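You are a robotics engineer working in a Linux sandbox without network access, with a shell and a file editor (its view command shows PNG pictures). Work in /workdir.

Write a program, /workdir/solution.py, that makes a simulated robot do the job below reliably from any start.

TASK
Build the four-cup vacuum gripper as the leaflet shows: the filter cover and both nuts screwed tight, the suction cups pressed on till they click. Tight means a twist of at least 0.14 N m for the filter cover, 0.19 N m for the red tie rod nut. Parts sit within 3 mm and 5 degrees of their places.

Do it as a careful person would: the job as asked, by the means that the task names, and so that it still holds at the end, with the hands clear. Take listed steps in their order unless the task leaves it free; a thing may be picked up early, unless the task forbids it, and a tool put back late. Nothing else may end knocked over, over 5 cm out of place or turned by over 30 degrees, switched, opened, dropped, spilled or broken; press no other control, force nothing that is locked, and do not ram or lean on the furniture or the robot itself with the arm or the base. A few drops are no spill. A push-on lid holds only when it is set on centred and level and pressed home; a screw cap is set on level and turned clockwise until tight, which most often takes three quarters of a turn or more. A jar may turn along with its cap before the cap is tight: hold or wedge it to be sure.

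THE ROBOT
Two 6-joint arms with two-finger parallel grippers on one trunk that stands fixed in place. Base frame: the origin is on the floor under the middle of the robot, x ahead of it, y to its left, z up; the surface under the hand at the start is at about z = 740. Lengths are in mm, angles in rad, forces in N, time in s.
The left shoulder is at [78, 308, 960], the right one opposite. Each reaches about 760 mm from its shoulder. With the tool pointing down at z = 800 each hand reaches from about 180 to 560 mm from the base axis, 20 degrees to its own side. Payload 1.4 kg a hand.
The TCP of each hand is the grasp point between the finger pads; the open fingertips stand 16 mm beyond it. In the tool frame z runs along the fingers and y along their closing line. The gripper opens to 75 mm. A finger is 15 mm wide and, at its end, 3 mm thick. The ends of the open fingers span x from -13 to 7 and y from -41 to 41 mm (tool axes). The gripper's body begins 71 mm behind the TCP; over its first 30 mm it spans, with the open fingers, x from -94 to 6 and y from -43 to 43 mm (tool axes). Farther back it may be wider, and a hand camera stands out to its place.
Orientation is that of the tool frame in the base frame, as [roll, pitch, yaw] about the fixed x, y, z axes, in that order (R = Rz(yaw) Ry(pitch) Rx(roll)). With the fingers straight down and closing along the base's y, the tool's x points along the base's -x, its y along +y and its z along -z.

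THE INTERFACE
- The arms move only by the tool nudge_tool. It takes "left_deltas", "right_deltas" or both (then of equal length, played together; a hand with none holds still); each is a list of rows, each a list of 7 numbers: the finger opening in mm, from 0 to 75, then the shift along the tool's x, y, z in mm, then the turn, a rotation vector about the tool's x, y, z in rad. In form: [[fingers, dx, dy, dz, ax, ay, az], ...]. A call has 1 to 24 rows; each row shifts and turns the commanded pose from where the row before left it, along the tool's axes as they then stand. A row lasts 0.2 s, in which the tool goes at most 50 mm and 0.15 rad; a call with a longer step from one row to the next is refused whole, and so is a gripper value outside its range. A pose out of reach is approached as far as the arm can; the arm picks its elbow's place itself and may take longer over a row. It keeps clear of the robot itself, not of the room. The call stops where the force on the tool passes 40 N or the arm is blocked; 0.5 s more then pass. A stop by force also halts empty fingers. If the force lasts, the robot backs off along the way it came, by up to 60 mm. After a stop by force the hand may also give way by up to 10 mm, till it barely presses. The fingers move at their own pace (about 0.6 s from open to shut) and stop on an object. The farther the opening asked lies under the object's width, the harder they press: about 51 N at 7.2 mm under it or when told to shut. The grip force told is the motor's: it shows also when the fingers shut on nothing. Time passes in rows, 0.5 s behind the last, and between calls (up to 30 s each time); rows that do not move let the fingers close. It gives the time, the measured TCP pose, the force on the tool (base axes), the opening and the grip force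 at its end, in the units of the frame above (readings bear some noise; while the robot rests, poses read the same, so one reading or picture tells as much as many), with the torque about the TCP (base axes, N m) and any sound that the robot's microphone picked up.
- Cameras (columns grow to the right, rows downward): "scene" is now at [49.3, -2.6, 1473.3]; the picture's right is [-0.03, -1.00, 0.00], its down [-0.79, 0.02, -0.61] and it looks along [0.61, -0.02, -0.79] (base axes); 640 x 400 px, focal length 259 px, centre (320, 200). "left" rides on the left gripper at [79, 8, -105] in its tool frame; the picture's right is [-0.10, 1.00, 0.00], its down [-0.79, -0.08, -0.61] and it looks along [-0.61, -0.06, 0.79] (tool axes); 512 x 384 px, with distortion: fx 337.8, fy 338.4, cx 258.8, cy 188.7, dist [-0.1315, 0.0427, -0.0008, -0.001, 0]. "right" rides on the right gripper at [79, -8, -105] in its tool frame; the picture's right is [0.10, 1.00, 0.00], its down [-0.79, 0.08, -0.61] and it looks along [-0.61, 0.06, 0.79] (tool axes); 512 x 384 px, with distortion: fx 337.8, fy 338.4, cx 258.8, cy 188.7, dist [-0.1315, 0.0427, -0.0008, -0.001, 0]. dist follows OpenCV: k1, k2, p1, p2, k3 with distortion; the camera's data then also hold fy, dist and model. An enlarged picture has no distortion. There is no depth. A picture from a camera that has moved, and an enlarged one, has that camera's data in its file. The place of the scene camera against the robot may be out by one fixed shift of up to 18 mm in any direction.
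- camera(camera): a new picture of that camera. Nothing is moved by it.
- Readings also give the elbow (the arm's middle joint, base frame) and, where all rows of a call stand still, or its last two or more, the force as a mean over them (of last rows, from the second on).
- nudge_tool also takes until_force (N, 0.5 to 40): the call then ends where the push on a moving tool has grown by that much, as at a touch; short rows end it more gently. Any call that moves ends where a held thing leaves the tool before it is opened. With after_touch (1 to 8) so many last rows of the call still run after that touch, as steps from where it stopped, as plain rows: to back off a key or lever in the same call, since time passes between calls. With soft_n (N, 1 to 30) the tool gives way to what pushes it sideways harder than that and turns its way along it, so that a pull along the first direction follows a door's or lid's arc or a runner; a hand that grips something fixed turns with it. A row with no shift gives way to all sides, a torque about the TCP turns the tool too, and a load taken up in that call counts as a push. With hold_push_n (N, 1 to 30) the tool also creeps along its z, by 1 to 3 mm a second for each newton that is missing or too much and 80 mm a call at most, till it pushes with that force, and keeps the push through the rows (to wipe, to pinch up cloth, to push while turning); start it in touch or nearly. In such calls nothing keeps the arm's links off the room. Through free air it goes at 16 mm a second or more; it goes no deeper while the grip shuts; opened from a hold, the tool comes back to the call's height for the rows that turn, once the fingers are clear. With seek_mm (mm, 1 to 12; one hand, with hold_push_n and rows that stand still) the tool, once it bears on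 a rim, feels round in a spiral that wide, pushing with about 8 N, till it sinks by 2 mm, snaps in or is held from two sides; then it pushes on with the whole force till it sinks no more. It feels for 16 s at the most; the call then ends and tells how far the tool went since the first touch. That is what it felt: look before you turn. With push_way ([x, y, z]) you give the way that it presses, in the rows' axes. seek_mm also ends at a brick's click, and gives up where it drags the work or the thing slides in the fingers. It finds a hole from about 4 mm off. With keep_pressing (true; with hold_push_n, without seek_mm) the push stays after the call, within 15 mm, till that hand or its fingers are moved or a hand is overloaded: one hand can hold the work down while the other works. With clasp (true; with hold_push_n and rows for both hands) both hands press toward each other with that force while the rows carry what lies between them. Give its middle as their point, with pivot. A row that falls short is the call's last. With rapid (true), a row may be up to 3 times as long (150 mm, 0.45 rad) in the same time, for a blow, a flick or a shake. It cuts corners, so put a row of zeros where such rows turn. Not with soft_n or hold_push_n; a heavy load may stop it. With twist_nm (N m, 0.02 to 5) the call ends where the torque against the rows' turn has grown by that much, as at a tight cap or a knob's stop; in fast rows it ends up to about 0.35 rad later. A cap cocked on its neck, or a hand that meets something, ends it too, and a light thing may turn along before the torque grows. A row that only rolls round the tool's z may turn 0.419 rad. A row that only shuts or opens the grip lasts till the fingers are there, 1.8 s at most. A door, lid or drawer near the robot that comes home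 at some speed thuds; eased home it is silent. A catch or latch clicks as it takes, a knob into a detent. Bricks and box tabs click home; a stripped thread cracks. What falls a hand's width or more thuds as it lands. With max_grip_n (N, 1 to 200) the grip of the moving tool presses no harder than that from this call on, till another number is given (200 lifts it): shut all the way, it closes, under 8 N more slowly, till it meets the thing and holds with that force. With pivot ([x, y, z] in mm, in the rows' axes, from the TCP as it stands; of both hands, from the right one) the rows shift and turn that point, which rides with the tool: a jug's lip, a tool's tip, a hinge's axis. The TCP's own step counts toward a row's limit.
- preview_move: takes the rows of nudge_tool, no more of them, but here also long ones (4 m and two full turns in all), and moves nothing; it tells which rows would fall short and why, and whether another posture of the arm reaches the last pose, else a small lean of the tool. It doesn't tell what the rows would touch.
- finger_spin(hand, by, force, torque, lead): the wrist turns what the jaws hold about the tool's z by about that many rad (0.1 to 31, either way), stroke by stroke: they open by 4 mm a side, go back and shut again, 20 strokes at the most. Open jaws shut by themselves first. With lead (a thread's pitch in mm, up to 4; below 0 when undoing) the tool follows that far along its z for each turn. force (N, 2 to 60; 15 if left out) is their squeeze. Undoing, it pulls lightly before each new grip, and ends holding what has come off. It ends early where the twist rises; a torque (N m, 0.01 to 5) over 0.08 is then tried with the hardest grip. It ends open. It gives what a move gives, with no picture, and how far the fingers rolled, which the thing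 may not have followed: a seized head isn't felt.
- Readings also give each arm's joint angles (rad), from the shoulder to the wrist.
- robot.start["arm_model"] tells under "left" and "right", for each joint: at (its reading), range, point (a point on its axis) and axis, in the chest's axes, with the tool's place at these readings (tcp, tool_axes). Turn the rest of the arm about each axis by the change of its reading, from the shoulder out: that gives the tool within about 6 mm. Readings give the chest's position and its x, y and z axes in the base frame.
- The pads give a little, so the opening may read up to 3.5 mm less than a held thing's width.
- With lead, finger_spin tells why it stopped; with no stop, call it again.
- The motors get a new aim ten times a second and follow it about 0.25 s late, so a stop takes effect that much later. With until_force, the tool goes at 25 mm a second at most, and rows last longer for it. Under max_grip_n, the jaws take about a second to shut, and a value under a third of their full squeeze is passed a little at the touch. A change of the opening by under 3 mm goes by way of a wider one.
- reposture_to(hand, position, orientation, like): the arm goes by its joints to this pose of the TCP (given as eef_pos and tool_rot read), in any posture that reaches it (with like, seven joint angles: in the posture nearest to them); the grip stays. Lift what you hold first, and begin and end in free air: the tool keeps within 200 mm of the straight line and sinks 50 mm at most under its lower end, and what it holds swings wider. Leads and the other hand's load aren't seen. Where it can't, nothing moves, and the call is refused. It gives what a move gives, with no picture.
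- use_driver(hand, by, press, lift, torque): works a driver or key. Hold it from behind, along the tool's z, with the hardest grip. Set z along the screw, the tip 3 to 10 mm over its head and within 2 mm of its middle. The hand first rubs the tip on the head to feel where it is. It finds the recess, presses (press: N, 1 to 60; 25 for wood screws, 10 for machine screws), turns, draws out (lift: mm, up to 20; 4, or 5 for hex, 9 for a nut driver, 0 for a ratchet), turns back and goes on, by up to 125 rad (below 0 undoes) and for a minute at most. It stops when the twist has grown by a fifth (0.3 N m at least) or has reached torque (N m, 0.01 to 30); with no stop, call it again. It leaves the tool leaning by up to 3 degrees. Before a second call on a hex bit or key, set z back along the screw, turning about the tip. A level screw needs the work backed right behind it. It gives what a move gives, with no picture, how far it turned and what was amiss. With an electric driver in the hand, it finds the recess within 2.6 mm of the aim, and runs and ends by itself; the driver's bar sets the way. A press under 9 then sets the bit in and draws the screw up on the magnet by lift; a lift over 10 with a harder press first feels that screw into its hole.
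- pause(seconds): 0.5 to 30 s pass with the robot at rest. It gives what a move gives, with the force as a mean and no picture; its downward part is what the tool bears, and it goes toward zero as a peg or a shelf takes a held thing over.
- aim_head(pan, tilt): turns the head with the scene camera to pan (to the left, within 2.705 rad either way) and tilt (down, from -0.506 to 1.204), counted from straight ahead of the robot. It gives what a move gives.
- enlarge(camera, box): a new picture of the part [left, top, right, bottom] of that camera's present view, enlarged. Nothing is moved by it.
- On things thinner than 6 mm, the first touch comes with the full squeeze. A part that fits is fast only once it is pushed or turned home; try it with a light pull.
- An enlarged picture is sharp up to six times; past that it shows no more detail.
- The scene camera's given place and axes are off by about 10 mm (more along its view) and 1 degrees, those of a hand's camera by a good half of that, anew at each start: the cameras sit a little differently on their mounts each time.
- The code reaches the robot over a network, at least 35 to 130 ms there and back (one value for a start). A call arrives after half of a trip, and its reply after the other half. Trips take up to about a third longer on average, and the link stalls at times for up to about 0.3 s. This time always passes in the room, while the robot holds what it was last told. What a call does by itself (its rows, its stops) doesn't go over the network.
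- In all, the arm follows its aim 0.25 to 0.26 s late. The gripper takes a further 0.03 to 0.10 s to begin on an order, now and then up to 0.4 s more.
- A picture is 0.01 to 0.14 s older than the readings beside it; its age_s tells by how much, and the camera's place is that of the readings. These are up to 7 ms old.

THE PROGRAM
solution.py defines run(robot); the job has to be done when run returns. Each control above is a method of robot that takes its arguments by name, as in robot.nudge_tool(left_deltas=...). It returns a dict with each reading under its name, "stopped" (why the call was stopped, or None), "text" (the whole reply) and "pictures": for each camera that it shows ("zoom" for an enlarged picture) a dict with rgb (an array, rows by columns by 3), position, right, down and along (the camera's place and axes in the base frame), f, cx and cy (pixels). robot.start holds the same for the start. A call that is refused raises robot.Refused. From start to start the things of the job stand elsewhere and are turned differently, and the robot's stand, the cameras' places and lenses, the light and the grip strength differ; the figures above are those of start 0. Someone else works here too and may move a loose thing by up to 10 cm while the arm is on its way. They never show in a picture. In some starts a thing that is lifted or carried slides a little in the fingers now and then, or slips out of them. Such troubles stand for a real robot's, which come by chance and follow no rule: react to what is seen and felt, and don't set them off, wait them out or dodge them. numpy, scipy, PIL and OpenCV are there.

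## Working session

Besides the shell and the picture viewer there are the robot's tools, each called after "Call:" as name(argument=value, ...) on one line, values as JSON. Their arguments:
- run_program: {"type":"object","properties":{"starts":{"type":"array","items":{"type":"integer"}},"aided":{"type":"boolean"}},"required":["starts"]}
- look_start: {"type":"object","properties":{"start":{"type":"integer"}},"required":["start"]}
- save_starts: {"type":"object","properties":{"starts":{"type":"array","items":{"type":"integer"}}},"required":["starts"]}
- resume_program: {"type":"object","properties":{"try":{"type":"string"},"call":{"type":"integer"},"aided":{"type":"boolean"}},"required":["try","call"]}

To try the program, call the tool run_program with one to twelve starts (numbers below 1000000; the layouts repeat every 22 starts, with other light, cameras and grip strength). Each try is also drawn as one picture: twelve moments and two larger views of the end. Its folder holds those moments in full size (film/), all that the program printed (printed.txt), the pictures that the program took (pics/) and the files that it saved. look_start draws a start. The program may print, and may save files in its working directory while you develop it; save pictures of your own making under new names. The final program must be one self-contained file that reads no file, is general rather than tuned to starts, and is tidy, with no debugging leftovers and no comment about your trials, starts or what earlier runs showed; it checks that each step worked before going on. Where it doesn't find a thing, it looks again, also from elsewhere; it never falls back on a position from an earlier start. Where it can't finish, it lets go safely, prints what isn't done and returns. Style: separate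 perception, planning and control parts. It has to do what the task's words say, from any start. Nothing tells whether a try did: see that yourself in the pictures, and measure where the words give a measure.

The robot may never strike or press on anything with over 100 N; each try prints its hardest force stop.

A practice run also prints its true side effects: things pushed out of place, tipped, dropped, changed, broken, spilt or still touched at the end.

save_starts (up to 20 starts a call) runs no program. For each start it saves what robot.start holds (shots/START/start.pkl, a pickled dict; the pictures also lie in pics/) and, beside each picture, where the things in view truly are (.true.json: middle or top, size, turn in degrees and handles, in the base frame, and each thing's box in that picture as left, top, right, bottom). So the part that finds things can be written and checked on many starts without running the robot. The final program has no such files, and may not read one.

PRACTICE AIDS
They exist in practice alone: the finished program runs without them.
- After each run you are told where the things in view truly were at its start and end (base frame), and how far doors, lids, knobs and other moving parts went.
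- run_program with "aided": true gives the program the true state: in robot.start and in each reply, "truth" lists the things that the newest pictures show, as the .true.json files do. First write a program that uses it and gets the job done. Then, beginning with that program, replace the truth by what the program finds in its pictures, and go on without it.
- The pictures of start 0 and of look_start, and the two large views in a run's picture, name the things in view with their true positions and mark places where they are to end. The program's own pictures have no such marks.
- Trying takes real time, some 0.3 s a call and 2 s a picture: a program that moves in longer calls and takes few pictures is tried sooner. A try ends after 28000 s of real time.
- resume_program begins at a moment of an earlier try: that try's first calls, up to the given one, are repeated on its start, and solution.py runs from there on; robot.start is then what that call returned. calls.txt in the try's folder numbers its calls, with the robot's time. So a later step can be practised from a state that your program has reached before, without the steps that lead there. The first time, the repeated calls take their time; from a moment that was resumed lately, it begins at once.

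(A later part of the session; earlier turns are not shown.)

```bash
cd /workdir && cat src/h_plan.py
```

```text
# ======================================================================================
# Planning: room for the hand, grips, transfers and routes
# ======================================================================================

MARGINS = (2, 4, 7, 11, 16)
TIP, SHANK, BODY = range(3)
PLAIN, OFF_MIDDLE, ASKEW = range(3)
HEADROOM = vec(1.5, 3, 4)
SPARE_OPENING, ROOM_COST = (7, 11, 17), (0.6, 0.2, 0.0)
LEANS, FINE_LEANS = np.arange(-42, 73, 6) * RAD, np.arange(-42, 73, 3) * RAD
SKEWS = np.arange(-45, 46, 15) * RAD
DIRECTIONS = np.arange(24) * 15 * RAD
SLANT_STEP, LONGEST_RUN = 3 * RAD, 10
SITE_AREA = np.array([(x * sx, y * sy, 0.6) for x, y in ((165, 50), (50, 80)) for sx in (1, -1) for sy in (1, -1)])
TRAVEL_FLOOR, NO_LOAD = TABLE_Z + 68, np.zeros((0, 3))
HAND_BOXES = [((-96, -46, -101), (8, 46, -54)), ((-74, -30, -235), (-14, 30, -101)),
              ((-14, -12, -124), (80, 12, -112)), ((73, -22, -132), (92, 22, -103)), ((92, -22, -132), (102, 22, -122))]


@functools.lru_cache(maxsize=64)
def hand_cloud(opening):
    """Points on the hand in the tool frame, and for each whether it belongs to a TIP, a SHANK or the BODY."""
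    fingers = []
    for side in (-1, 1):
        sections = np.array(finger_sections(opening, side)[:3])
        for a, b, count, across in ((*sections[:2], 7, 4), (*sections[1:], 5, 7)):
            for near_inner, near_outer, far_outer, far_inner in np.linspace(a, b, count):
                fingers += [np.linspace(near_inner, far_inner, across), np.linspace(near_outer, far_outer, across)]
    fingers = np.concatenate(fingers)
    body = np.concatenate([box_surface(low, high, 14) for low, high in HAND_BOXES])
    return np.r_[fingers, body], np.r_[np.where(fingers[:, 2] > -1, TIP, SHANK), np.full(len(body), BODY)]


def motor_cloud(hand, R, p, q):
    """For a stack of tool poses, points on the underside of the motor that stands out from the wrist."""
    swing, pitch = -SIDE[hand] * q[:, 0], q[:, 1:4].sum(1) - math.pi
    along = np.c_[np.cos(swing) * np.cos(pitch), np.sin(swing) * np.cos(pitch), -np.sin(pitch)]
    middles = (R @ (-TOOL_OFFSET, 0, -TOOL_LENGTH) + p)[:, None] + vec(40, 75)[:, None] * along[:, None]
    shell = np.array([(0, 0, -34)] + [27 * heading(a) - 22 * UP for a in DIRECTIONS[::4]])
    return (middles[:, :, None] + shell).reshape(len(q), -1, 3)


class Relief:
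    """The height of all that stands around, as seen from above, widened by each of the margins."""

    LOW, CELLS = vec(100, -800), (800, 1700)

    def __init__(self, things, pieces=()):
        pieces = list(pieces) + [thing.pose(piece) for thing in things for piece in thing.shape.pieces]
        self.layers = np.zeros((len(MARGINS), *self.CELLS), np.int16)
        for piece in sorted(pieces, key=lambda corners: corners[:, 2].max()):
            hull = cv2.convexHull(np.round(16 * (piece[:, :2] - self.LOW)[:, ::-1]).astype(np.int32))
            height = round(10 * (piece[:, 2].max() - TABLE_Z))
            for layer, margin in zip(self.layers, MARGINS):
                cv2.fillConvexPoly(layer, hull, height, shift=4)
                cv2.polylines(layer, [hull], True, height, 2 * margin - 1, shift=4)

    def above(self, points, layer):
        """How high points are over what stands under them."""
        cells = np.clip(points[..., :2] - self.LOW + 0.5, 0, np.subtract(self.CELLS, 1)).astype(int)
        return points[..., 2] - TABLE_Z - self.layers[layer, cells[..., 0], cells[..., 1]] / 10

    def clearance(self, hand, R, p, q, opening, room):
        """For a stack of tool poses, by how much the hand could sink with margins to spare; room is 0, 1 or 2."""
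        points, level = hand_cloud(round(opening))
        hand_gap = self.above(points @ R.transpose(0, 2, 1) + p[:, None], level + room) - HEADROOM[level]
        return np.minimum(hand_gap.min(1), self.above(motor_cloud(hand, R, p, q), -1).min(1) - HEADROOM[BODY])


@functools.lru_cache(maxsize=None)
def own_relief(kind):
    thing = Thing(kind, Pose(None, (500, 0, TABLE_Z)))
    return thing.pose, Relief([thing])


def clears_itself(thing, R, p):
    """For a stack of tool poses, whether the body of the hand stays off the long thing that it holds."""
    pose, relief = own_relief(thing.kind)
    points, level = hand_cloud(0)
    return relief.above((pose * thing.pose.inv())(points[level == BODY] @ R.transpose(0, 2, 1) + p[:, None]), 1).min(1) > 1


class Grip:
    """A tool pose at which a hand can take or leave a resting thing. Grips of the same channel whose slants
    are equal hold the thing in the same way; the slant is the angle between the fingers and its axis."""

    def __init__(self, thing, hand, channel, pose, opening, cost):
        self.thing, self.hand, self.channel, self.pose, self.opening, self.cost = thing, hand, channel, pose, opening, cost
        self.slant = slant_of(pose.R.T @ thing.pose.axis)
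        self.place = thing.kind.grip_place(self.slant)


def slant_of(axis_in_tool):
    return math.atan2(-axis_in_tool[0], -axis_in_tool[2])


class Hold:
    """A way to hold a resting thing with the tool upright: the x of the fingers on the thing, their direction,
    and the skew by which they turn the thing as they close."""

    def __init__(self, channel, x, direction, skew=0.0):
        self.channel, self.x, self.direction, self.skew = channel, x, direction + skew, skew
        self.cost = min((x / 30) ** 2, abs(x) / 40) + 2 * abs(skew)


def holds_of(thing, daring):
    """The ways to hold a resting thing: PLAIN ones, those OFF_MIDDLE too, or even ASKEW."""
    yaw, skews = thing.pose.yaw, SKEWS if daring == ASKEW else [0.0]
    if thing.kind is FLANGE:
        return [Hold(k % 12, 0, yaw + turn) for k, turn in enumerate(DIRECTIONS)]
    if not thing.kind.round:
        return [Hold(offset, sense * offset, yaw + (1 - sense) * math.pi / 2, skew)
                for offset in (range(-100, 101, 20) if daring else (-20, 0, 20)) for sense in (1, -1) for skew in skews]
    if thing.lying:
        return [Hold(0, 0, azimuth(thing.pose.axis) + turn, skew) for turn in (0, math.pi) for skew in skews]
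    return [Hold(0, 0, direction) for direction in np.arange(0, 360, 5 if daring == ASKEW else 15) * RAD]


def other_way_round(thing):
    return thing.at(thing.pose * Pose(rot_y(math.pi), thing.kind.height * UP))


class Planner:
    """Answers questions of reach and room for the table as it stands."""

    def __init__(self, world, models, things):
        wall = world.table.frame(list(itertools.product((-400, 900), (-world.table.half - 5, -2000), (1000,))))
        trunk = np.array(list(itertools.product((0, 150), (-420, 420), (905,))))
        kept_free = [] if world.site is None else [world.site(SITE_AREA)]
        self.world, self.models, self.relief = world, models, Relief(things, [wall, trunk] + kept_free)

    def grips(self, thing, most_rise, lift=60.0, leans=LEANS, daring=PLAIN):
        """All grips on a resting thing from which the hand can rise by `lift`. It may have to stay higher
        than it should, by `most_rise` at the most."""
        tilt = np.eye(3) if thing.kind.round else turn_onto(UP, thing.pose.axis)
        holds = [hold for hold in holds_of(thing, daring) if self.can_swing(thing, hold)]
        leaning = np.array([tool_axes(0, lean) for lean in leans])
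        R = np.concatenate([tilt @ rot_z(hold.direction) @ leaning for hold in holds])
        x, skews, awkward = np.repeat([(hold.x, abs(hold.skew), hold.cost) for hold in holds], len(leans), axis=0).T
        heights, widths = np.transpose([thing.kind.grip_place(slant_of(axis)) for axis in thing.pose.axis @ R])
        widths = np.round(widths / np.cos(skews) + 20 * np.tan(skews), 1)
        p = thing.pose(np.c_[x, 0 * x, heights]) - R @ PAD
        awkward = awkward + 0.5 * np.tile(np.square(leans), len(holds))
        found = []
        for hand, model in self.models.items():
            q = model.rough_joints(R, p)
            slack = np.minimum(joint_slack(q), joint_slack(model.rough_joints(R, p + lift * UP)))
            for width in set(widths):
                near = np.flatnonzero((slack > (0.02 if daring == ASKEW else 0.07)) & (widths == width))
                if not thing.kind.round:
                    near = near[clears_itself(thing, R[near], p[near])]
                if not len(near):
                    continue
                openings = np.minimum(width + np.array(SPARE_OPENING), 75)
                rises = np.array([np.maximum(0, -self.relief.clearance(hand, R[near], p[near], q[near], opening, room))
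                                  for room, opening in enumerate(openings)])
                costs = np.where(rises <= most_rise, np.array(ROOM_COST)[:, None] + 0.3 * rises / most_rise, np.inf)
                for k, room, cost, rise in zip(near, costs.argmin(0), costs.min(0), rises.T):
                    if np.isfinite(cost):
                        found.append(Grip(thing, hand, (hand, holds[k // len(leans)].channel), Pose(R[k], p[k] + rise[room] * UP),
                                          openings[room], cost + awkward[k] + 0.5 * ramp(slack[k], 0.4, 0.05)))
        return found

    def can_swing(self, thing, hold):
        """Whether a bar has room to turn as the fingers close on it askew."""
        if thing.kind.round or not hold.skew:
            return True
        spine, pivot = np.c_[np.arange(-135, 136, 5), np.zeros((55, 2))], thing.pose((hold.x, 0, 0))
        points = np.concatenate([thing.pose.turned_about(rot_z(share * hold.skew), pivot)(spine) for share in np.linspace(0, 1, 12)])
        return self.world.table.holds(points).all() and self.relief.above(points, 0).min() > -2

    def rise(self, hand, pose, opening):
        """How much higher than at this pose the hand has to stay."""
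        q = self.models[hand].joints(pose)
        if joint_slack(q) < -0.05:
            return math.inf
        return max(0.0, -self.relief.clearance(hand, pose.R[None], pose.p[None], q[None], opening, 0)[0])

    def turning_range(self, thing, hand):
        """An unbroken run of upright grips on a seated screw part, in clockwise order."""
        grips = {round(azimuth(-grip.pose.R[:, 0]) / DIRECTIONS[1]) % len(DIRECTIONS): grip
                 for grip in self.grips(thing, 2.0, 40.0, [0.0]) if grip.hand == hand}
        runs = [list(itertools.takewhile(bool, (grips.get((first - k) % len(DIRECTIONS)) for k in range(len(DIRECTIONS)))))
                for first in grips]
        run = max(runs, key=len, default=[])
        return run[max(0, len(run) - LONGEST_RUN) // 2:][:LONGEST_RUN]

    def seating_goals(self, seated, depth=0.0):
        """The grips with which a part can be put in its place, each with its cost and its tolerated tilt."""
        if seated.kind.torque:
            runs = [self.turning_range(seated, hand) for hand in self.models]
            return [(run[0], 4 / (len(run) - 1), SLANT_STEP) for run in runs if len(run) >= 4]
        return [(grip, grip.cost + (grip.slant / (30 * RAD)) ** 2 * (seated.kind is not FLANGE), SLANT_STEP)
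                for grip in self.grips(seated, seated.kind.free_fall, depth + 45)]

    def resting_goals(self, kind):
        """As seating_goals, for putting a part down anywhere out of the way."""
        return [(grip, grip.cost + stopover_cost(stop), tolerated_tilt(stop))
                for stop in self.stopovers(kind) for grip in self.grips(stop, kind.grip_play, daring=OFF_MIDDLE)]

    def free_spots(self, radius):
        """Spots on the bare table, well apart and within easy reach, that have the most room around them."""
        x, y = np.mgrid[0:Relief.CELLS[0]:5, 0:Relief.CELLS[1]:5]
        ground = np.dstack([x + Relief.LOW[0], y + Relief.LOW[1], np.full(x.shape, TABLE_Z)])
        room = 5 * cv2.distanceTransform((self.relief.layers[0, ::5, ::5] == 0).astype(np.uint8), cv2.DIST_L2, 5)
        worth = np.where(self.world.table.holds(ground, radius + 25) & (room > radius + 8), np.minimum(room, 110), -np.inf)
        reach = {hand: np.linalg.norm((ground - shoulder(hand))[..., :2], axis=-1) for hand in SIDE}
        spots = []
        for hands in [list(SIDE)] * 3 + [[hand] for hand in SIDE] * 2:
            score = worth - sum(np.maximum(0, np.abs(reach[hand] - 350) - 80) for hand in hands)
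            if np.isfinite(score.max()):
                spots.append(ground[np.unravel_index(score.argmax(), score.shape)])
                worth[np.linalg.norm(ground - spots[-1], axis=-1) < 70] = -np.inf
        return spots

    def stopovers(self, kind):
        """The places and poses in which a part might be set down for a new grip."""
        if kind.round:
            return [Thing(kind, pose) for spot in self.free_spots(kind.height / 2 + 10)
                    for pose in [kind.upright(spot)] + [kind.lying(spot, yaw) for yaw in DIRECTIONS[::2]]]
        things = [Thing(kind, kind.upright(spot, yaw)) for spot in self.free_spots(25) for yaw in DIRECTIONS[:12]]
        return [thing for thing in things if self.has_room(thing)]

    def has_room(self, thing):
        """Whether a long thing would rest on the bare table with some room around it."""
        points = thing.pose(footprint(thing.kind))
        return self.world.table.holds(points, 8).all() and self.relief.above(points, 3).min() > -0.5

    def taking_grips(self, thing, daring=PLAIN):
        ways = [thing, other_way_round(thing)] if thing.lying and thing.kind.reversible else [thing]
        play, leans = (thing.kind.grip_play + 1.5, FINE_LEANS) if daring else (thing.kind.grip_play, LEANS)
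        return [grip for way in ways for grip in self.grips(way, play, 60.0, leans, daring)]

    def grip_like(self, grip, thing):
        """The grip on a thing that has been seen anew that comes closest to an earlier one, or None."""
        for daring in (PLAIN, ASKEW):
            alike = [(norm(other.pose.twist_to(grip.pose)[3:]) + 0.1 * other.cost, other) for other in self.taking_grips(thing, daring)
                     if other.channel == grip.channel and abs(wrap(other.slant - grip.slant)) < 4 * RAD
                     and norm(other.pose.twist_to(grip.pose)[3:]) < 0.3]
            if alike:
                return min(alike, key=lambda pair: pair[0])[1]
        return None

    def leaving_pose(self, load, grip):
        """The tool pose that sets a load down like the thing of a grip, and how much higher the hand has to stay."""
        righting = rotvec(turn_onto((grip.pose * load.pose).axis, grip.thing.pose.axis))
        ground = grip.thing.pose(load.shape.extremes)[:, 2].min()
        for share in (1.0, 0.6, 0.3, 0.0):
            pose = Pose(rot(share * righting) @ grip.pose.R, grip.pose.p)
            rest = load.at(pose * load.pose)
            pose = pose.shifted((grip.thing.middle - rest.middle) * (1, 1, 0) + (ground - rest.pose(load.shape.extremes)[:, 2].min()) * UP)
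            rise = self.rise(grip.hand, pose, grip.opening)
            if rise < 2.0:
                break
        return (pose, rise) if rise < 15 else (grip.pose, 3.0)

    def hindrance(self, things):
        """A part that can be set aside and stands close to one of the things; best one whose removal frees it."""
        world, pairs = self.world, []
        for thing, other in itertools.product(things, world.loose):
            gap = cdist(outline_of(thing)[:, :2], outline_of(other)[:, :2]).min()
            if other is not thing and gap < 170:
                frees = thing is not world.assembly and Planner(world, self.models, world.things(thing, other)).taking_grips(thing, ASKEW)
                pairs.append((gap - 200 * bool(frees), other))
        for cost, other in sorted(pairs, key=lambda pair: pair[0]):
            planner = Planner(world, self.models, world.things(*[other] * (not other.kind.round)))
            if cost < 80 and planner.transfer([other], planner.resting_goals(other.kind)):
                return other
        return None

    def transfer(self, things, goals):
        """The first leg of the cheapest way to bring one of the things to one of the goals, by way of
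        stopovers if need be: its cost, the thing, the grip that takes it and the grip that leaves it; or None."""
        def takes(daring):
            return [(thing, grip) for thing in things for grip in self.taking_grips(thing, daring)]

        plain = takes(PLAIN)
        best = cheapest_leg(plain, goals)
        if not goals or best and best[0] < 1.3 + min(goal[1] for goal in goals):
            return best
        rests, leaves = self.resting_goals(things[0].kind), goals
        for _ in range(3):
            onward, remaining = onward_costs(leaves), collections.defaultdict(lambda: math.inf)
            for grip, _, _ in rests:
                remaining[grip.thing] = min(remaining[grip.thing], grip.cost + onward(grip)[0])
            leaves = goals + [(grip, cost + remaining[grip.thing], tilt) for grip, cost, tilt in rests]
        return cheapest_leg(plain, leaves) or cheapest_leg(takes(ASKEW), leaves)

    def ladder(self, hand, q):
        """Readings that lift the tool step by step, drawing it in where the arm would be too short."""
        model, rungs = self.models[hand], [q]
        pose = model.tool(q)
        inward = unit((shoulder(hand) - pose.p) * (1, 1, 0))
        for lift in range(30, 271, 30):
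            tries = [model.joints(pose.shifted(lift * UP + back * inward)) for back in range(0, max(1, lift - 50), 15)]
            rungs += [q for q in tries if joint_slack(q) > 0][:1]
        return rungs

    def is_clear(self, hand, start, end, opening, load, gap=12):
        """Whether the hand and the points of its load stay well clear on a straight line of the joints."""
        q = np.linspace(start, end, 2 + int(np.abs(end - start).max() / 0.04))
        poses = [self.models[hand].tool(each) for each in q]
        R, p = np.array([pose.R for pose in poses]), np.array([pose.p for pose in poses])
        points = np.r_[hand_cloud(round(opening))[0], load] @ R.transpose(0, 2, 1) + p[:, None]
        points = np.concatenate([points, motor_cloud(hand, R, p, q)], axis=1)
        return points[..., 2].min() > TRAVEL_FLOOR and self.relief.above(points, -1).min() > gap

    def route(self, hand, start, end, opening, load, detour=True):
        """Corners, as joint readings, of a way up from one place, across and down to another; or None."""
        def is_clear(a, b):
            return self.is_clear(hand, a, b, opening, load)

        up, down = self.ladder(hand, start), self.ladder(hand, end)
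        clear_up, clear_down = ([k for k, q in enumerate(rungs) if is_clear(q, q)] for rungs in (up, down))
        for i, j in sorted(itertools.product(clear_up, clear_down), key=sum):
            if is_clear(up[i], down[j]):
                return [up[1:i + 1], [down[j]], down[:j][::-1]]
        for reach, height in ((290, 100), (330, 20), (250, 190)) * detour:
            swing = -SIDE[hand] * (start[0] + end[0]) / 2
            via = self.models[hand].joints(Pose(tool_axes(swing, 0.3), shoulder(hand) + reach * heading(swing) + height * UP))
            legs = [self.route(hand, a, b, opening, load, False) for a, b in ((start, via), (via, end))]
            if None not in legs:
                return legs[0] + legs[1]
        return None


def outline_of(thing):
    """Points that cover a thing as seen from above."""
    return thing.pose(np.concatenate(thing.shape.pieces) if thing.kind.round else footprint(thing.kind))


def stopover_cost(thing):
    return 1.0 + (0.5 if thing.lying else thing.kind.topple_cost)


def tolerated_tilt(thing):
    """How far from its resting pose a part may be tilted as it is let go."""
    return 27 * RAD if thing.lying else thing.kind.steadiness


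def onward_costs(leaves):
    """From (grip, cost, tolerated tilt) of the ways to leave a part, a function that gives the cost of the
    best of them, and its grip, for a part that has been taken with some grip."""
    table, turn = {}, round(2 * math.pi / SLANT_STEP)
    for grip, cost, tolerance in leaves:
        most = round(tolerance / SLANT_STEP)
        for off in range(-most, most + 1):
            key = grip.channel, (round(grip.slant / SLANT_STEP) + off) % turn
            total = cost + 0.6 * (off / max(most, 1)) ** 2
            if total < table.get(key, (math.inf,))[0]:
                table[key] = total, grip
    return lambda grip: table.get((grip.channel, round(grip.slant / SLANT_STEP) % turn), (math.inf, None))


def cheapest_leg(takes, leaves):
    onward = onward_costs(leaves)
    legs = [(grip.cost + onward(grip)[0], thing, grip, onward(grip)[1]) for thing, grip in takes if onward(grip)[1]]
    return min(legs, key=lambda leg: leg[0], default=None)


def building_sites(world, models):
    """Poses of the flange at which the arms can screw on it, best first, with the loose parts in the way of each."""
    fixed = Planner(world, models, world.boards + [world.leaflet])
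    outlines = [outline_of(part) for part in world.loose]
    sites = []
    for x, y, yaw in itertools.product(range(300, 441, 10), range(-140, 141, 10), range(60, 121, 10)):
        flange = Thing(FLANGE, Pose(rot_z(yaw * RAD), (x, y, TABLE_Z)))
        reaches = [sorted(norm((flange.pose((along, 0, 0)) - shoulder(hand))[:2]) for hand in SIDE) for along in (-ROD_X, 0, ROD_X)]
        if max(reach[0] for reach in reaches) > 445 or not fixed.has_room(flange):
            continue
        gaps = []
        for outline in outlines:
            local = np.abs(flange.pose.inv()(outline)[:, :2])
            gaps.append(min(np.linalg.norm(np.maximum(local - (135, 24), 0), axis=1).min(), np.hypot(*local.T).min() - 45))
        cost = sum((1.5 + part.kind.topple_cost + 3 * (not part.kind.round)) if gap < 28 else 0.8 * ramp(gap, 80, 28)
                   for part, gap in zip(world.loose, gaps))
        cost += sum(ramp(near, 400, 445) + ramp(far, 440, 600) for near, far in reaches) + abs(yaw - 90) / 60
        sites.append((cost, flange, [part for part, gap in zip(world.loose, gaps) if gap < 28]))
    return sorted(sites, key=lambda site: site[0])


def viewpoints(planner, hand, landmarks, count):
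    """Joint readings, as unlike each other as can be, at which the hand's camera looks at one of the landmarks."""
    model, gaze, found = planner.models[hand], unit((-0.45, 0, 0.9)), []
    for landmark, direction, lean, distance in itertools.product(landmarks, DIRECTIONS, (-0.4, -0.1, 0.2, 0.5), (280, 340)):
        R = tool_axes(direction, lean)
        pose = Pose(R, landmark - R @ (distance * gaze + model.mount.p))
        q = model.joints(pose)
        if joint_slack(q) > 0.15 and pose.p[2] > TABLE_Z + 130 and planner.is_clear(hand, q, q, 75, NO_LOAD, 40):
            found.append(q)
    found = np.array(found).reshape(-1, 6)
    weighted, chosen = found * (2, 1, 1, 1, 1.5, 0.6), []
    apart = -np.linalg.norm(weighted - weighted.mean(0), axis=1)
    for k in range(min(count, len(found))):
        chosen.append(apart.argmax())
        apart = np.linalg.norm(weighted[:, None] - weighted[chosen], axis=2).min(1)
    return found[chosen]
```

```bash
cd /workdir && cat src/i_control.py src/j_job.py
```

```text
# ======================================================================================
# Control: the robot's calls
# ======================================================================================

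ROW_SHIFT, ROW_TURN, MOST_ROWS = 45.0, 0.14, 24
HAND_PICTURE, SCENE_PICTURE = vec(512, 384), vec(640, 400)


def picture_pose(picture):
    axes = np.c_[picture['right'], picture['down'], picture['along']]
    return Pose(Rotation.from_matrix(axes).as_matrix(), picture['position'])


class Rig:
    """The robot and its newest readings."""

    def __init__(self, robot):
        self.robot, self.reading, self.clicks = robot, robot.start, 0

    def call(self, name, **arguments):
        try:
            reply = getattr(self.robot, name)(**arguments)
        except self.robot.Refused as refusal:
            raise Setback(f'the robot refused {name}: {refusal}')
        if 'left_eef_pos' in reply:
            self.reading = reply
        self.clicks += 'click' in reply['text']
        return reply

    def enlarge(self, camera, box):
        return self.call('enlarge', camera=camera, box=[float(edge) for edge in box])['pictures']['zoom']

    def scan_table(self):
        """The table in one picture, stitched from enlargements by the scene camera, and that camera's pose."""
        whole = self.call('camera', camera='scene')['pictures']['scene']
        view = View(whole, picture_pose(whole))
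        corners = view.project([(x, y, TABLE_Z + 10) for x in (185, 860) for y in (-660, 780)])
        low, high = np.maximum(corners.min(0), 0), np.minimum(corners.max(0), SCENE_PICTURE)
        tile = SCENE_PICTURE / 4
        counts = np.ceil((high - low - (20, 15)) / (tile - (20, 15))).astype(int)
        starts = [np.linspace(low[k], high[k] - tile[k], counts[k]).round() for k in range(2)]
        return stitch([self.enlarge('scene', (u, v, u + tile[0], v + tile[1])) for v in starts[1] for u in starts[0]]), view.pose


class Arm:
    """Moves one hand by its true pose, and looks through its camera.

    The joints are soft. `push` is the downward force that the hand is meant to put on what it touches, or
    minus the weight that it carries; the command leads the joints by as much as they give way under it.
    A move counts from where the arm is; one that goes `onward` counts from where the last one was aimed,
    so that whatever a touch has kept the arm from doing is taken back."""

    def __init__(self, rig, hand):
        self.rig, self.hand, self.model = rig, hand, ArmModel(hand)
        self.lens = rig.reading['pictures'][hand]
        self.opening, self.balance, self.load, self.hold = 75.0, np.ones(3), None, None
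        self.push, self.aim = 0.0, self.q
        outward = SIDE[hand] * 0.55
        self.parking = self.joints(Pose(tool_axes(outward, 0.55), shoulder(hand) + 290 * heading(outward) + 190 * UP))

    def read(self, name):
        return self.rig.reading[f'{self.hand}_{name}']

    @property
    def read_pose(self):
        return Pose(Rotation.from_euler('xyz', self.read('tool_rot')).as_matrix(), self.read('eef_pos'))

    @property
    def q(self):
        pose = self.read_pose
        q = joints_for(self.hand, pose.R, pose.p)
        return np.delete(self.read('joint angles'), 2) if np.isnan(q).any() else q

    @property
    def pose(self):
        return self.model.tool(self.q)

    @property
    def width(self):
        return float(self.read('grip_width'))

    @property
    def twist(self):
        """The torque against a clockwise turn."""
        return float(self.read('ft_torque')[2])

    @property
    def held(self):
        """The load at its place in the base frame."""
        return self.load.at(self.pose * self.load.pose)

    @property
    def parked(self):
        return np.abs(self.q - self.parking).max() < 0.1

    def joints(self, pose):
        q = self.model.joints(pose)
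        if np.isnan(q).any():
            raise Setback('a pose is out of reach')
        return q

    def send(self, rows, **options):
        """Plays rows till they end or the robot stops; gives the reason for the stop, or None."""
        for first in range(0, len(rows), MOST_ROWS):
            reply = self.rig.call('nudge_tool', **{self.hand + '_deltas': rows[first:first + MOST_ROWS]}, **options)
            if reply['stopped']:
                self.push, self.aim = min(self.push, 0.0), self.q
                return reply['stopped']
        return None

    def grip(self, opening, **options):
        self.opening = opening
        self.send([[float(opening)] + [0.0] * 6], **options)

    def play(self, path, push=None, onward=False, **options):
        """Goes through joint readings, one a row, and on the first rows changes over to a new push."""
        change = 0.0 if push is None else push - self.push
        pushes = self.push + change * np.minimum(1, np.arange(len(path) + 1) / min(len(path), 1 + abs(change) // 3))
        poses = [tool_pose(self.hand, q + giving(self.hand, q, -force * UP))
                 for q, force in zip([self.aim if onward else self.q] + list(path), pushes)]
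        steps = [a.inv() * b for a, b in zip(poses, poses[1:])]
        self.push, self.aim = pushes[-1], path[-1]
        return self.send([[float(value) for value in (self.opening, *step.p, *rotvec(step.R))] for step in steps], **options)

    def travel(self, corners, pace=1.0):
        """Goes through joint readings in straight lines of the joints."""
        path, last = [], self.q
        for corner in corners:
            for count in itertools.count(1):
                leg = list(np.linspace(last, corner, count + 1))
                poses = [tool_pose(self.hand, q) for q in leg]
                steps = np.array([a.twist_to(b) for a, b in zip(poses, poses[1:])])
                if np.all(np.linalg.norm(steps.reshape(-1, 2, 3), axis=2) <= pace * vec(ROW_SHIFT, ROW_TURN)):
                    break
            path, last = path + leg[1:], corner
        return self.play(path)

    def move(self, goal, step=6.0, push=None, onward=False):
        """Goes to a pose in a straight line, by about so many mm a row, starting and ending gently."""
        start = self.model.tool(self.aim) if onward else self.pose
        twist, change = start.twist_to(goal), 0.0 if push is None else abs(push - self.push)
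        count = math.ceil(max(norm(twist[:3]) / step, norm(twist[3:]) / (step * 0.005), change / 3, 3))
        shares = 0.5 - 0.5 * np.cos(np.r_[1:count + 1, count] * math.pi / count)
        return self.play([self.joints(start.nudged(twist * share)) for share in shares], push, onward)

    def descend(self, goal, heights):
        """Comes down toward a pose by stages; each one corrects what the friction of the joints has left."""
        for height in heights:
            self.move(goal.shifted(height * UP))

    def press(self, push):
        self.move(self.model.tool(self.aim), push=push, onward=True)

    def seek(self, radius, push=5.0):
        """Lets the robot feel round for the mouth that the load rests beside, and push it in."""
        way = [float(value) for value in self.pose.R.T @ -UP]
        self.send([[float(self.opening)] + [0.0] * 6] * 2, hold_push_n=push, seek_mm=radius, push_way=way)
        force = self.read('wrist_force')[2]
        self.push, self.aim = force if force > 3 else 0.0, self.q

    def roll(self, goal, step, push=None, onward=False, **options):
        """Goes to a pose by turning evenly about the vertical, by about so many rad a row."""
        start = self.model.tool(self.aim) if onward else self.pose
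        twist = start.twist_to(goal)
        count = max(2, math.ceil(norm(twist[3:]) / step), math.ceil(norm(twist[:3]) / 4))
        return self.play([self.joints(start.nudged(twist * k / count)) for k in range(1, count + 1)], push, onward, **options)

    def relax(self):
        """Stops pressing on what the hand touches."""
        self.move(self.pose, push=0.0, onward=True)

    def box_around(self, points, least):
        """The part of the camera's plain picture, at least so many pixels wide, that shows some points."""
        local = self.model.camera(self.q).inv()(points)
        flat = local[:, :2] / np.maximum(local[:, 2:], 20)
        square = np.minimum((flat ** 2).sum(1, keepdims=True), 1.2)
        k1, k2 = self.lens['dist'][:2]
        pixels = flat * (1 + k1 * square + k2 * square ** 2) * self.lens['f'] + (self.lens['cx'], self.lens['cy'])
        size = HAND_PICTURE * np.clip((np.ptp(pixels, axis=0) / HAND_PICTURE).max(), least / HAND_PICTURE[0], 1)
        low = np.clip((pixels.min(0) + pixels.max(0) - size) / 2, 0, HAND_PICTURE - size)
        return (*low, *(low + size))

    def look(self, points=None, least=128):
        """A view through the hand's camera, enlarged to the given points if there are any."""
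        box = (0, 0, *HAND_PICTURE) if points is None else self.box_around(points, least)
        screens = [(hand_shape(self.width, 0.7), self.model.mount.inv())]
        return View(self.rig.enlarge(self.hand, box), self.model.camera(self.q), self.balance, screens)


# ======================================================================================
# Control: getting ready, and handling the parts
# ======================================================================================

HOVER = 40.0
SEARCH_POINTS = [vec(x, y, TABLE_Z) for x in (650, 480, 310) for y in (-300, -80, 140, -520, 360, 560)]


class Handler:
    """Looks at the table, and takes and leaves things with either arm."""

    def __init__(self, robot):
        self.rig, self.world = Rig(robot), World()
        self.arms = {hand: Arm(self.rig, hand) for hand in SIDE}
        self.models = {hand: arm.model for hand, arm in self.arms.items()}

    def planner(self, *without):
        return Planner(self.world, self.models, self.world.things(*without))

    def go(self, arm, q):
        """Brings an arm to some joint readings by a way that is clear, with the other arm out of that way."""
        for other in self.arms.values():
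            if other is not arm:
                self.park(other)
        self.travel(arm, q)

    def travel(self, arm, q):
        load = arm.load.pose(box_surface(*arm.load.shape.box_corners[[0, -1]], 15)) if arm.load else NO_LOAD
        legs = self.planner().route(arm.hand, arm.q, q, max(arm.opening, arm.width), load)
        if legs is None:
            raise Setback('no clear way for the arm was found')
        stopped = arm.travel([corner for leg in legs if leg for corner in leg + leg[-1:]], 0.7 if arm.load else 1.0)
        if stopped:
            raise Setback(f'the arm was stopped on its way: {stopped}')

    def park(self, arm):
        if self.world.table is None:
            arm.travel([arm.parking])
        elif not arm.parked:
            self.travel(arm, arm.parking)

    def survey(self):
        """Finds everything on the table anew."""
        for arm in self.arms.values():
            self.park(arm)
        self.rig.call('aim_head', pan=0.0, tilt=1.0)
        view = self.world.read(*self.rig.scan_table())
        overview(self, view)  #dev

    def search(self, kind):
        """Looks for a part of which none is known, from the head and then through the hands' cameras."""
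        self.survey()
        for point in SEARCH_POINTS:
            if self.world.parts(kind):
                return
            arm = min(self.arms.values(), key=lambda arm: norm(point - shoulder(arm.hand)))
            for q in viewpoints(self.planner(), arm.hand, [point], 1):
                arm.opening = 75.0
                self.go(arm, q)
                view = self.take_bearing(arm)
                self.world.add_round_parts(view, 1.0)
                shot(self, arm, view, self.world.bodies(), [], 'search')  #dev
        if not self.world.parts(kind):
            raise Setback(f'no {kind.name} is to be seen')

    def get_ready(self):
        """Finds the things on the table, and by the large ones where the hands truly are."""
        world = self.world
        self.survey()
        before = world.boards + [world.assembly]
        for arm in self.arms.values():
            self.calibrate(arm)
        self.survey()
        for old, new in zip(before, world.boards + [world.assembly]):
            if norm(old.middle - new.middle) > 4 or abs(math.sin(old.pose.yaw - new.pose.yaw)) > 0.04:
                raise Setback(f'the {old.kind.name} has been moved')

    def calibrate(self, arm):
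        """Learns where a hand and its camera truly are, from views of the flange and the nearer board."""
        flange = self.world.assembly.pose.p
        board = min((board.pose.p for board in self.world.boards), key=lambda p: norm(p - shoulder(arm.hand)))
        arm.model.forget()
        arm.opening = 75.0
        for landmarks in ([flange], [(flange + board) / 2, board]):
            for q in viewpoints(self.planner(), arm.hand, landmarks, 5):
                self.go(arm, q)
                if not arm.model.seat_weight.any():
                    self.find_fingers(arm)
                self.take_bearing(arm)
        say('calibrated', len(arm.model.sightings), np.array([norm(m) for m in arm.model.misfits()]))  #dev
        if len(arm.model.sightings) < 5 or not arm.model.seat_weight.any():
            raise Setback(f'the {arm.hand} camera does not recognise the table')

    def find_fingers(self, arm):
        shots = []
        for opening in (20.0, 75.0):
            arm.grip(opening)
            shots.append((arm.look().picture, arm.width))
        seat, information, support = locate_fingers(shots[::-1], arm.model.mount)
        if support > 0.7:
            arm.model.learn_seat(seat, information)

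    def take_bearing(self, arm):
        """Improves the model of an arm from what its camera sees now, and gives that view."""
        world, view = self.world, arm.look()
        if not arm.model.sightings:
            arm.balance = table_balance(view, TABLE_POINTS)
            view = View(view.picture, view.pose, arm.balance, view.screens)
        fit = locate_camera(view, world.bodies(world.leaflet), [world.leaflet.body], len(arm.model.sightings) < 5)
        if fit.support > 0.62:
            arm.model.learn(arm.q, view.pose, fit.information)
        view.pose = arm.model.camera(arm.q)
        return view

    def sight(self, arm, thing):
        """A thing at the pose where the hand's camera finds it, close to where it was thought to be."""
        view = arm.look(thing.pose(thing.shape.box_corners), 256)
        sighting = sight_part(view, thing, self.world)
        shot(self, arm, view, [sighting.thing.body], self.world.bodies(thing), 'sight')  #dev
        say('sight', thing.kind.name, round(sighting.fit.support, 2), round(float(sighting.share), 2), tw(thing.pose, sighting.thing.pose), versus(sighting.thing))  #dev
        if sighting.share < 0.22 or sighting.fit.support < 0.35:
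            self.world.forget(thing)
            raise Setback(f'the {thing.kind.name} is not where it was')
        return self.world.replace(thing, sighting.thing)

    def take(self, thing, grip):
        """Picks a thing up with the grip that comes closest to the planned one, unless a close look calls for a new plan."""
        arm, kind = self.arms[grip.hand], thing.kind
        arm.opening = grip.opening
        self.go(arm, arm.joints(grip.pose.shifted(HOVER * UP)))
        thing = self.sight(arm, thing)
        grip = self.planner(*[thing] * (not kind.round)).grip_like(grip, thing)
        if grip is None:
            return False
        arm.opening = grip.opening
        top = thing.pose(thing.shape.extremes)[:, 2].max() if kind.round else 0.0
        clear = max(6.0, top + 3 - grip.pose((0, 0, 16))[2])
        arm.descend(grip.pose, (clear + 6, clear, 0))
        say('at grip', tw(arm.pose, grip.pose))  #dev
        arm.grip(0.0, max_grip_n=kind.squeeze)
        arm.load, arm.hold = pinched(grip.thing.at(arm.pose.inv() * grip.thing.pose), grip.place), grip
        self.world.remove(thing)
        if abs(arm.width - grip.place[1]) > 4:
            say('width', arm.width, grip.place[1])  #dev
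            self.let_go(arm, grip.opening)
            raise Setback(f'the fingers missed the {kind.name}')
        arm.move(arm.pose.shifted(HOVER * UP), 7, -kind.weight)
        self.inspect(arm)
        return True

    def check_hold(self, arm):
        if arm.width < arm.hold.place[1] - 8:
            kind, arm.load = arm.load.kind, None
            raise Setback(f'the {kind.name} has slipped out of the fingers')

    def inspect(self, arm):
        """Finds how the load lies in the fingers."""
        held = arm.held
        view = arm.look(held.pose(held.shape.box_corners), 170)
        self.check_hold(arm)
        fit = sight_load(view, held, arm.pose, self.world.bodies())
        arm.load = held.at(arm.pose.inv() * fit.motion * held.pose)
        shot(self, arm, view, [arm.held.body], [], 'load')  #dev
        pad = Pose(None, arm.hold.place[0] * UP)  #dev
        say('load', round(fit.support, 2), tw(arm.pose.inv() * held.pose * pad, arm.load.pose * pad), 'at', (arm.load.pose * pad).p, arm.width, versus(arm.held))  #dev

    def let_go(self, arm, opening, rise=HOVER):
        arm.grip(min(75.0, opening))
        arm.load = None
        arm.move(arm.pose.shifted(rise * UP), 8, 0.0)

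    def put_down(self, arm, grip):
        """Leaves the load on the table, as near to the resting pose of the planned grip as the hand allows."""
        self.go(arm, arm.joints(grip.pose.shifted(25 * UP)))
        self.inspect(arm)
        pose, rise = self.planner().leaving_pose(arm.load, grip)
        say('put down', rise)  #dev
        arm.descend(pose.shifted(max(0.0, rise - 1.5) * UP), (10, 4, -2 if rise < 1.5 else 0))
        arm.relax()
        rest = arm.held
        self.let_go(arm, grip.opening)
        return self.sight(arm, self.world.add(settled(rest, grip.thing)))

    def fetch(self, things, goals_of):
        """Takes one of some things of a kind, by way of stopovers if need be, with a grip that suits one of
        the goals that a planner is asked for. Gives the arm and the grip of that goal."""
        world, kind = self.world, things[0].kind
        for _ in range(10):
            planner = self.planner(*things * (not kind.round))
            goals = goals_of(planner)
            leg = planner.transfer(things, goals)
            if leg is None:
                self.make_room(things, bool(goals))
                continue
            _, thing, taking, leaving = leg
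            arm, last = self.arms[taking.hand], any(leaving is goal[0] for goal in goals)
            say('PLAN', kind.name, thing.middle, desc(taking), '>', desc(leaving), round(leg[0], 1), 'final' if last else 'stop')  #dev
            if not self.take(thing, taking):
                things = [world.assembly if kind is FLANGE else world.loose[-1]]
            elif last:
                return arm, leaving
            else:
                things = [self.put_down(arm, leaving)]
        raise Setback(f'the {kind.name} could not be brought into the right grip')

    def set_aside(self, thing):
        self.put_down(*self.fetch([thing], lambda planner: planner.resting_goals(thing.kind)))

    def make_room(self, things, seat_is_free):
        """Sets aside a part that keeps the hand from some things, or from the assembly."""
        hindrance = self.planner().hindrance(things if seat_is_free else [self.world.assembly])
        say('HINDRANCE', hindrance and (hindrance.kind.name, hindrance.middle))  #dev
        if hindrance is None:
            raise Setback(f'no way was found to handle the {things[0].kind.name}')
        self.set_aside(hindrance)

    def free_hands(self):
        """Puts down whatever a hand still holds."""
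        for arm in self.arms.values():
            if arm.load:
                arm.grip(0.0)
                if arm.width < arm.hold.place[1] - 8:
                    arm.load = None
                else:
                    self.put_down(arm, onward_costs(self.planner().resting_goals(arm.load.kind))(arm.hold)[1] or arm.hold)


def pinched(load, place):
    """A load as the closing fingers leave it: midway between them and square to their pads."""
    if load.kind in (CARRIER, KEEPER):
        point, across = load.pose((load.pose.inv()(PAD)[0], 0, place[0])), load.pose.R[:, 1]
        turn = turn_onto(across, vec(0, math.copysign(1, across[1]), 0))
    else:
        point, turn = load.pose(place[0] * UP), turn_onto(load.pose.axis, load.pose.axis * (1, 0, 1))
    return load.at(load.pose.turned_about(turn, point).shifted((0, -point[1], 0)))


def settled(thing, planned):
    """A thing that has been let go near a planned resting pose, as it comes to rest."""
    pose = Pose(turn_onto(thing.pose.axis, planned.pose.axis) @ thing.pose.R, planned.pose.p)
    return thing.at(pose.shifted((thing.middle - pose(thing.shape.middle)) * (1, 1, 0)))
```

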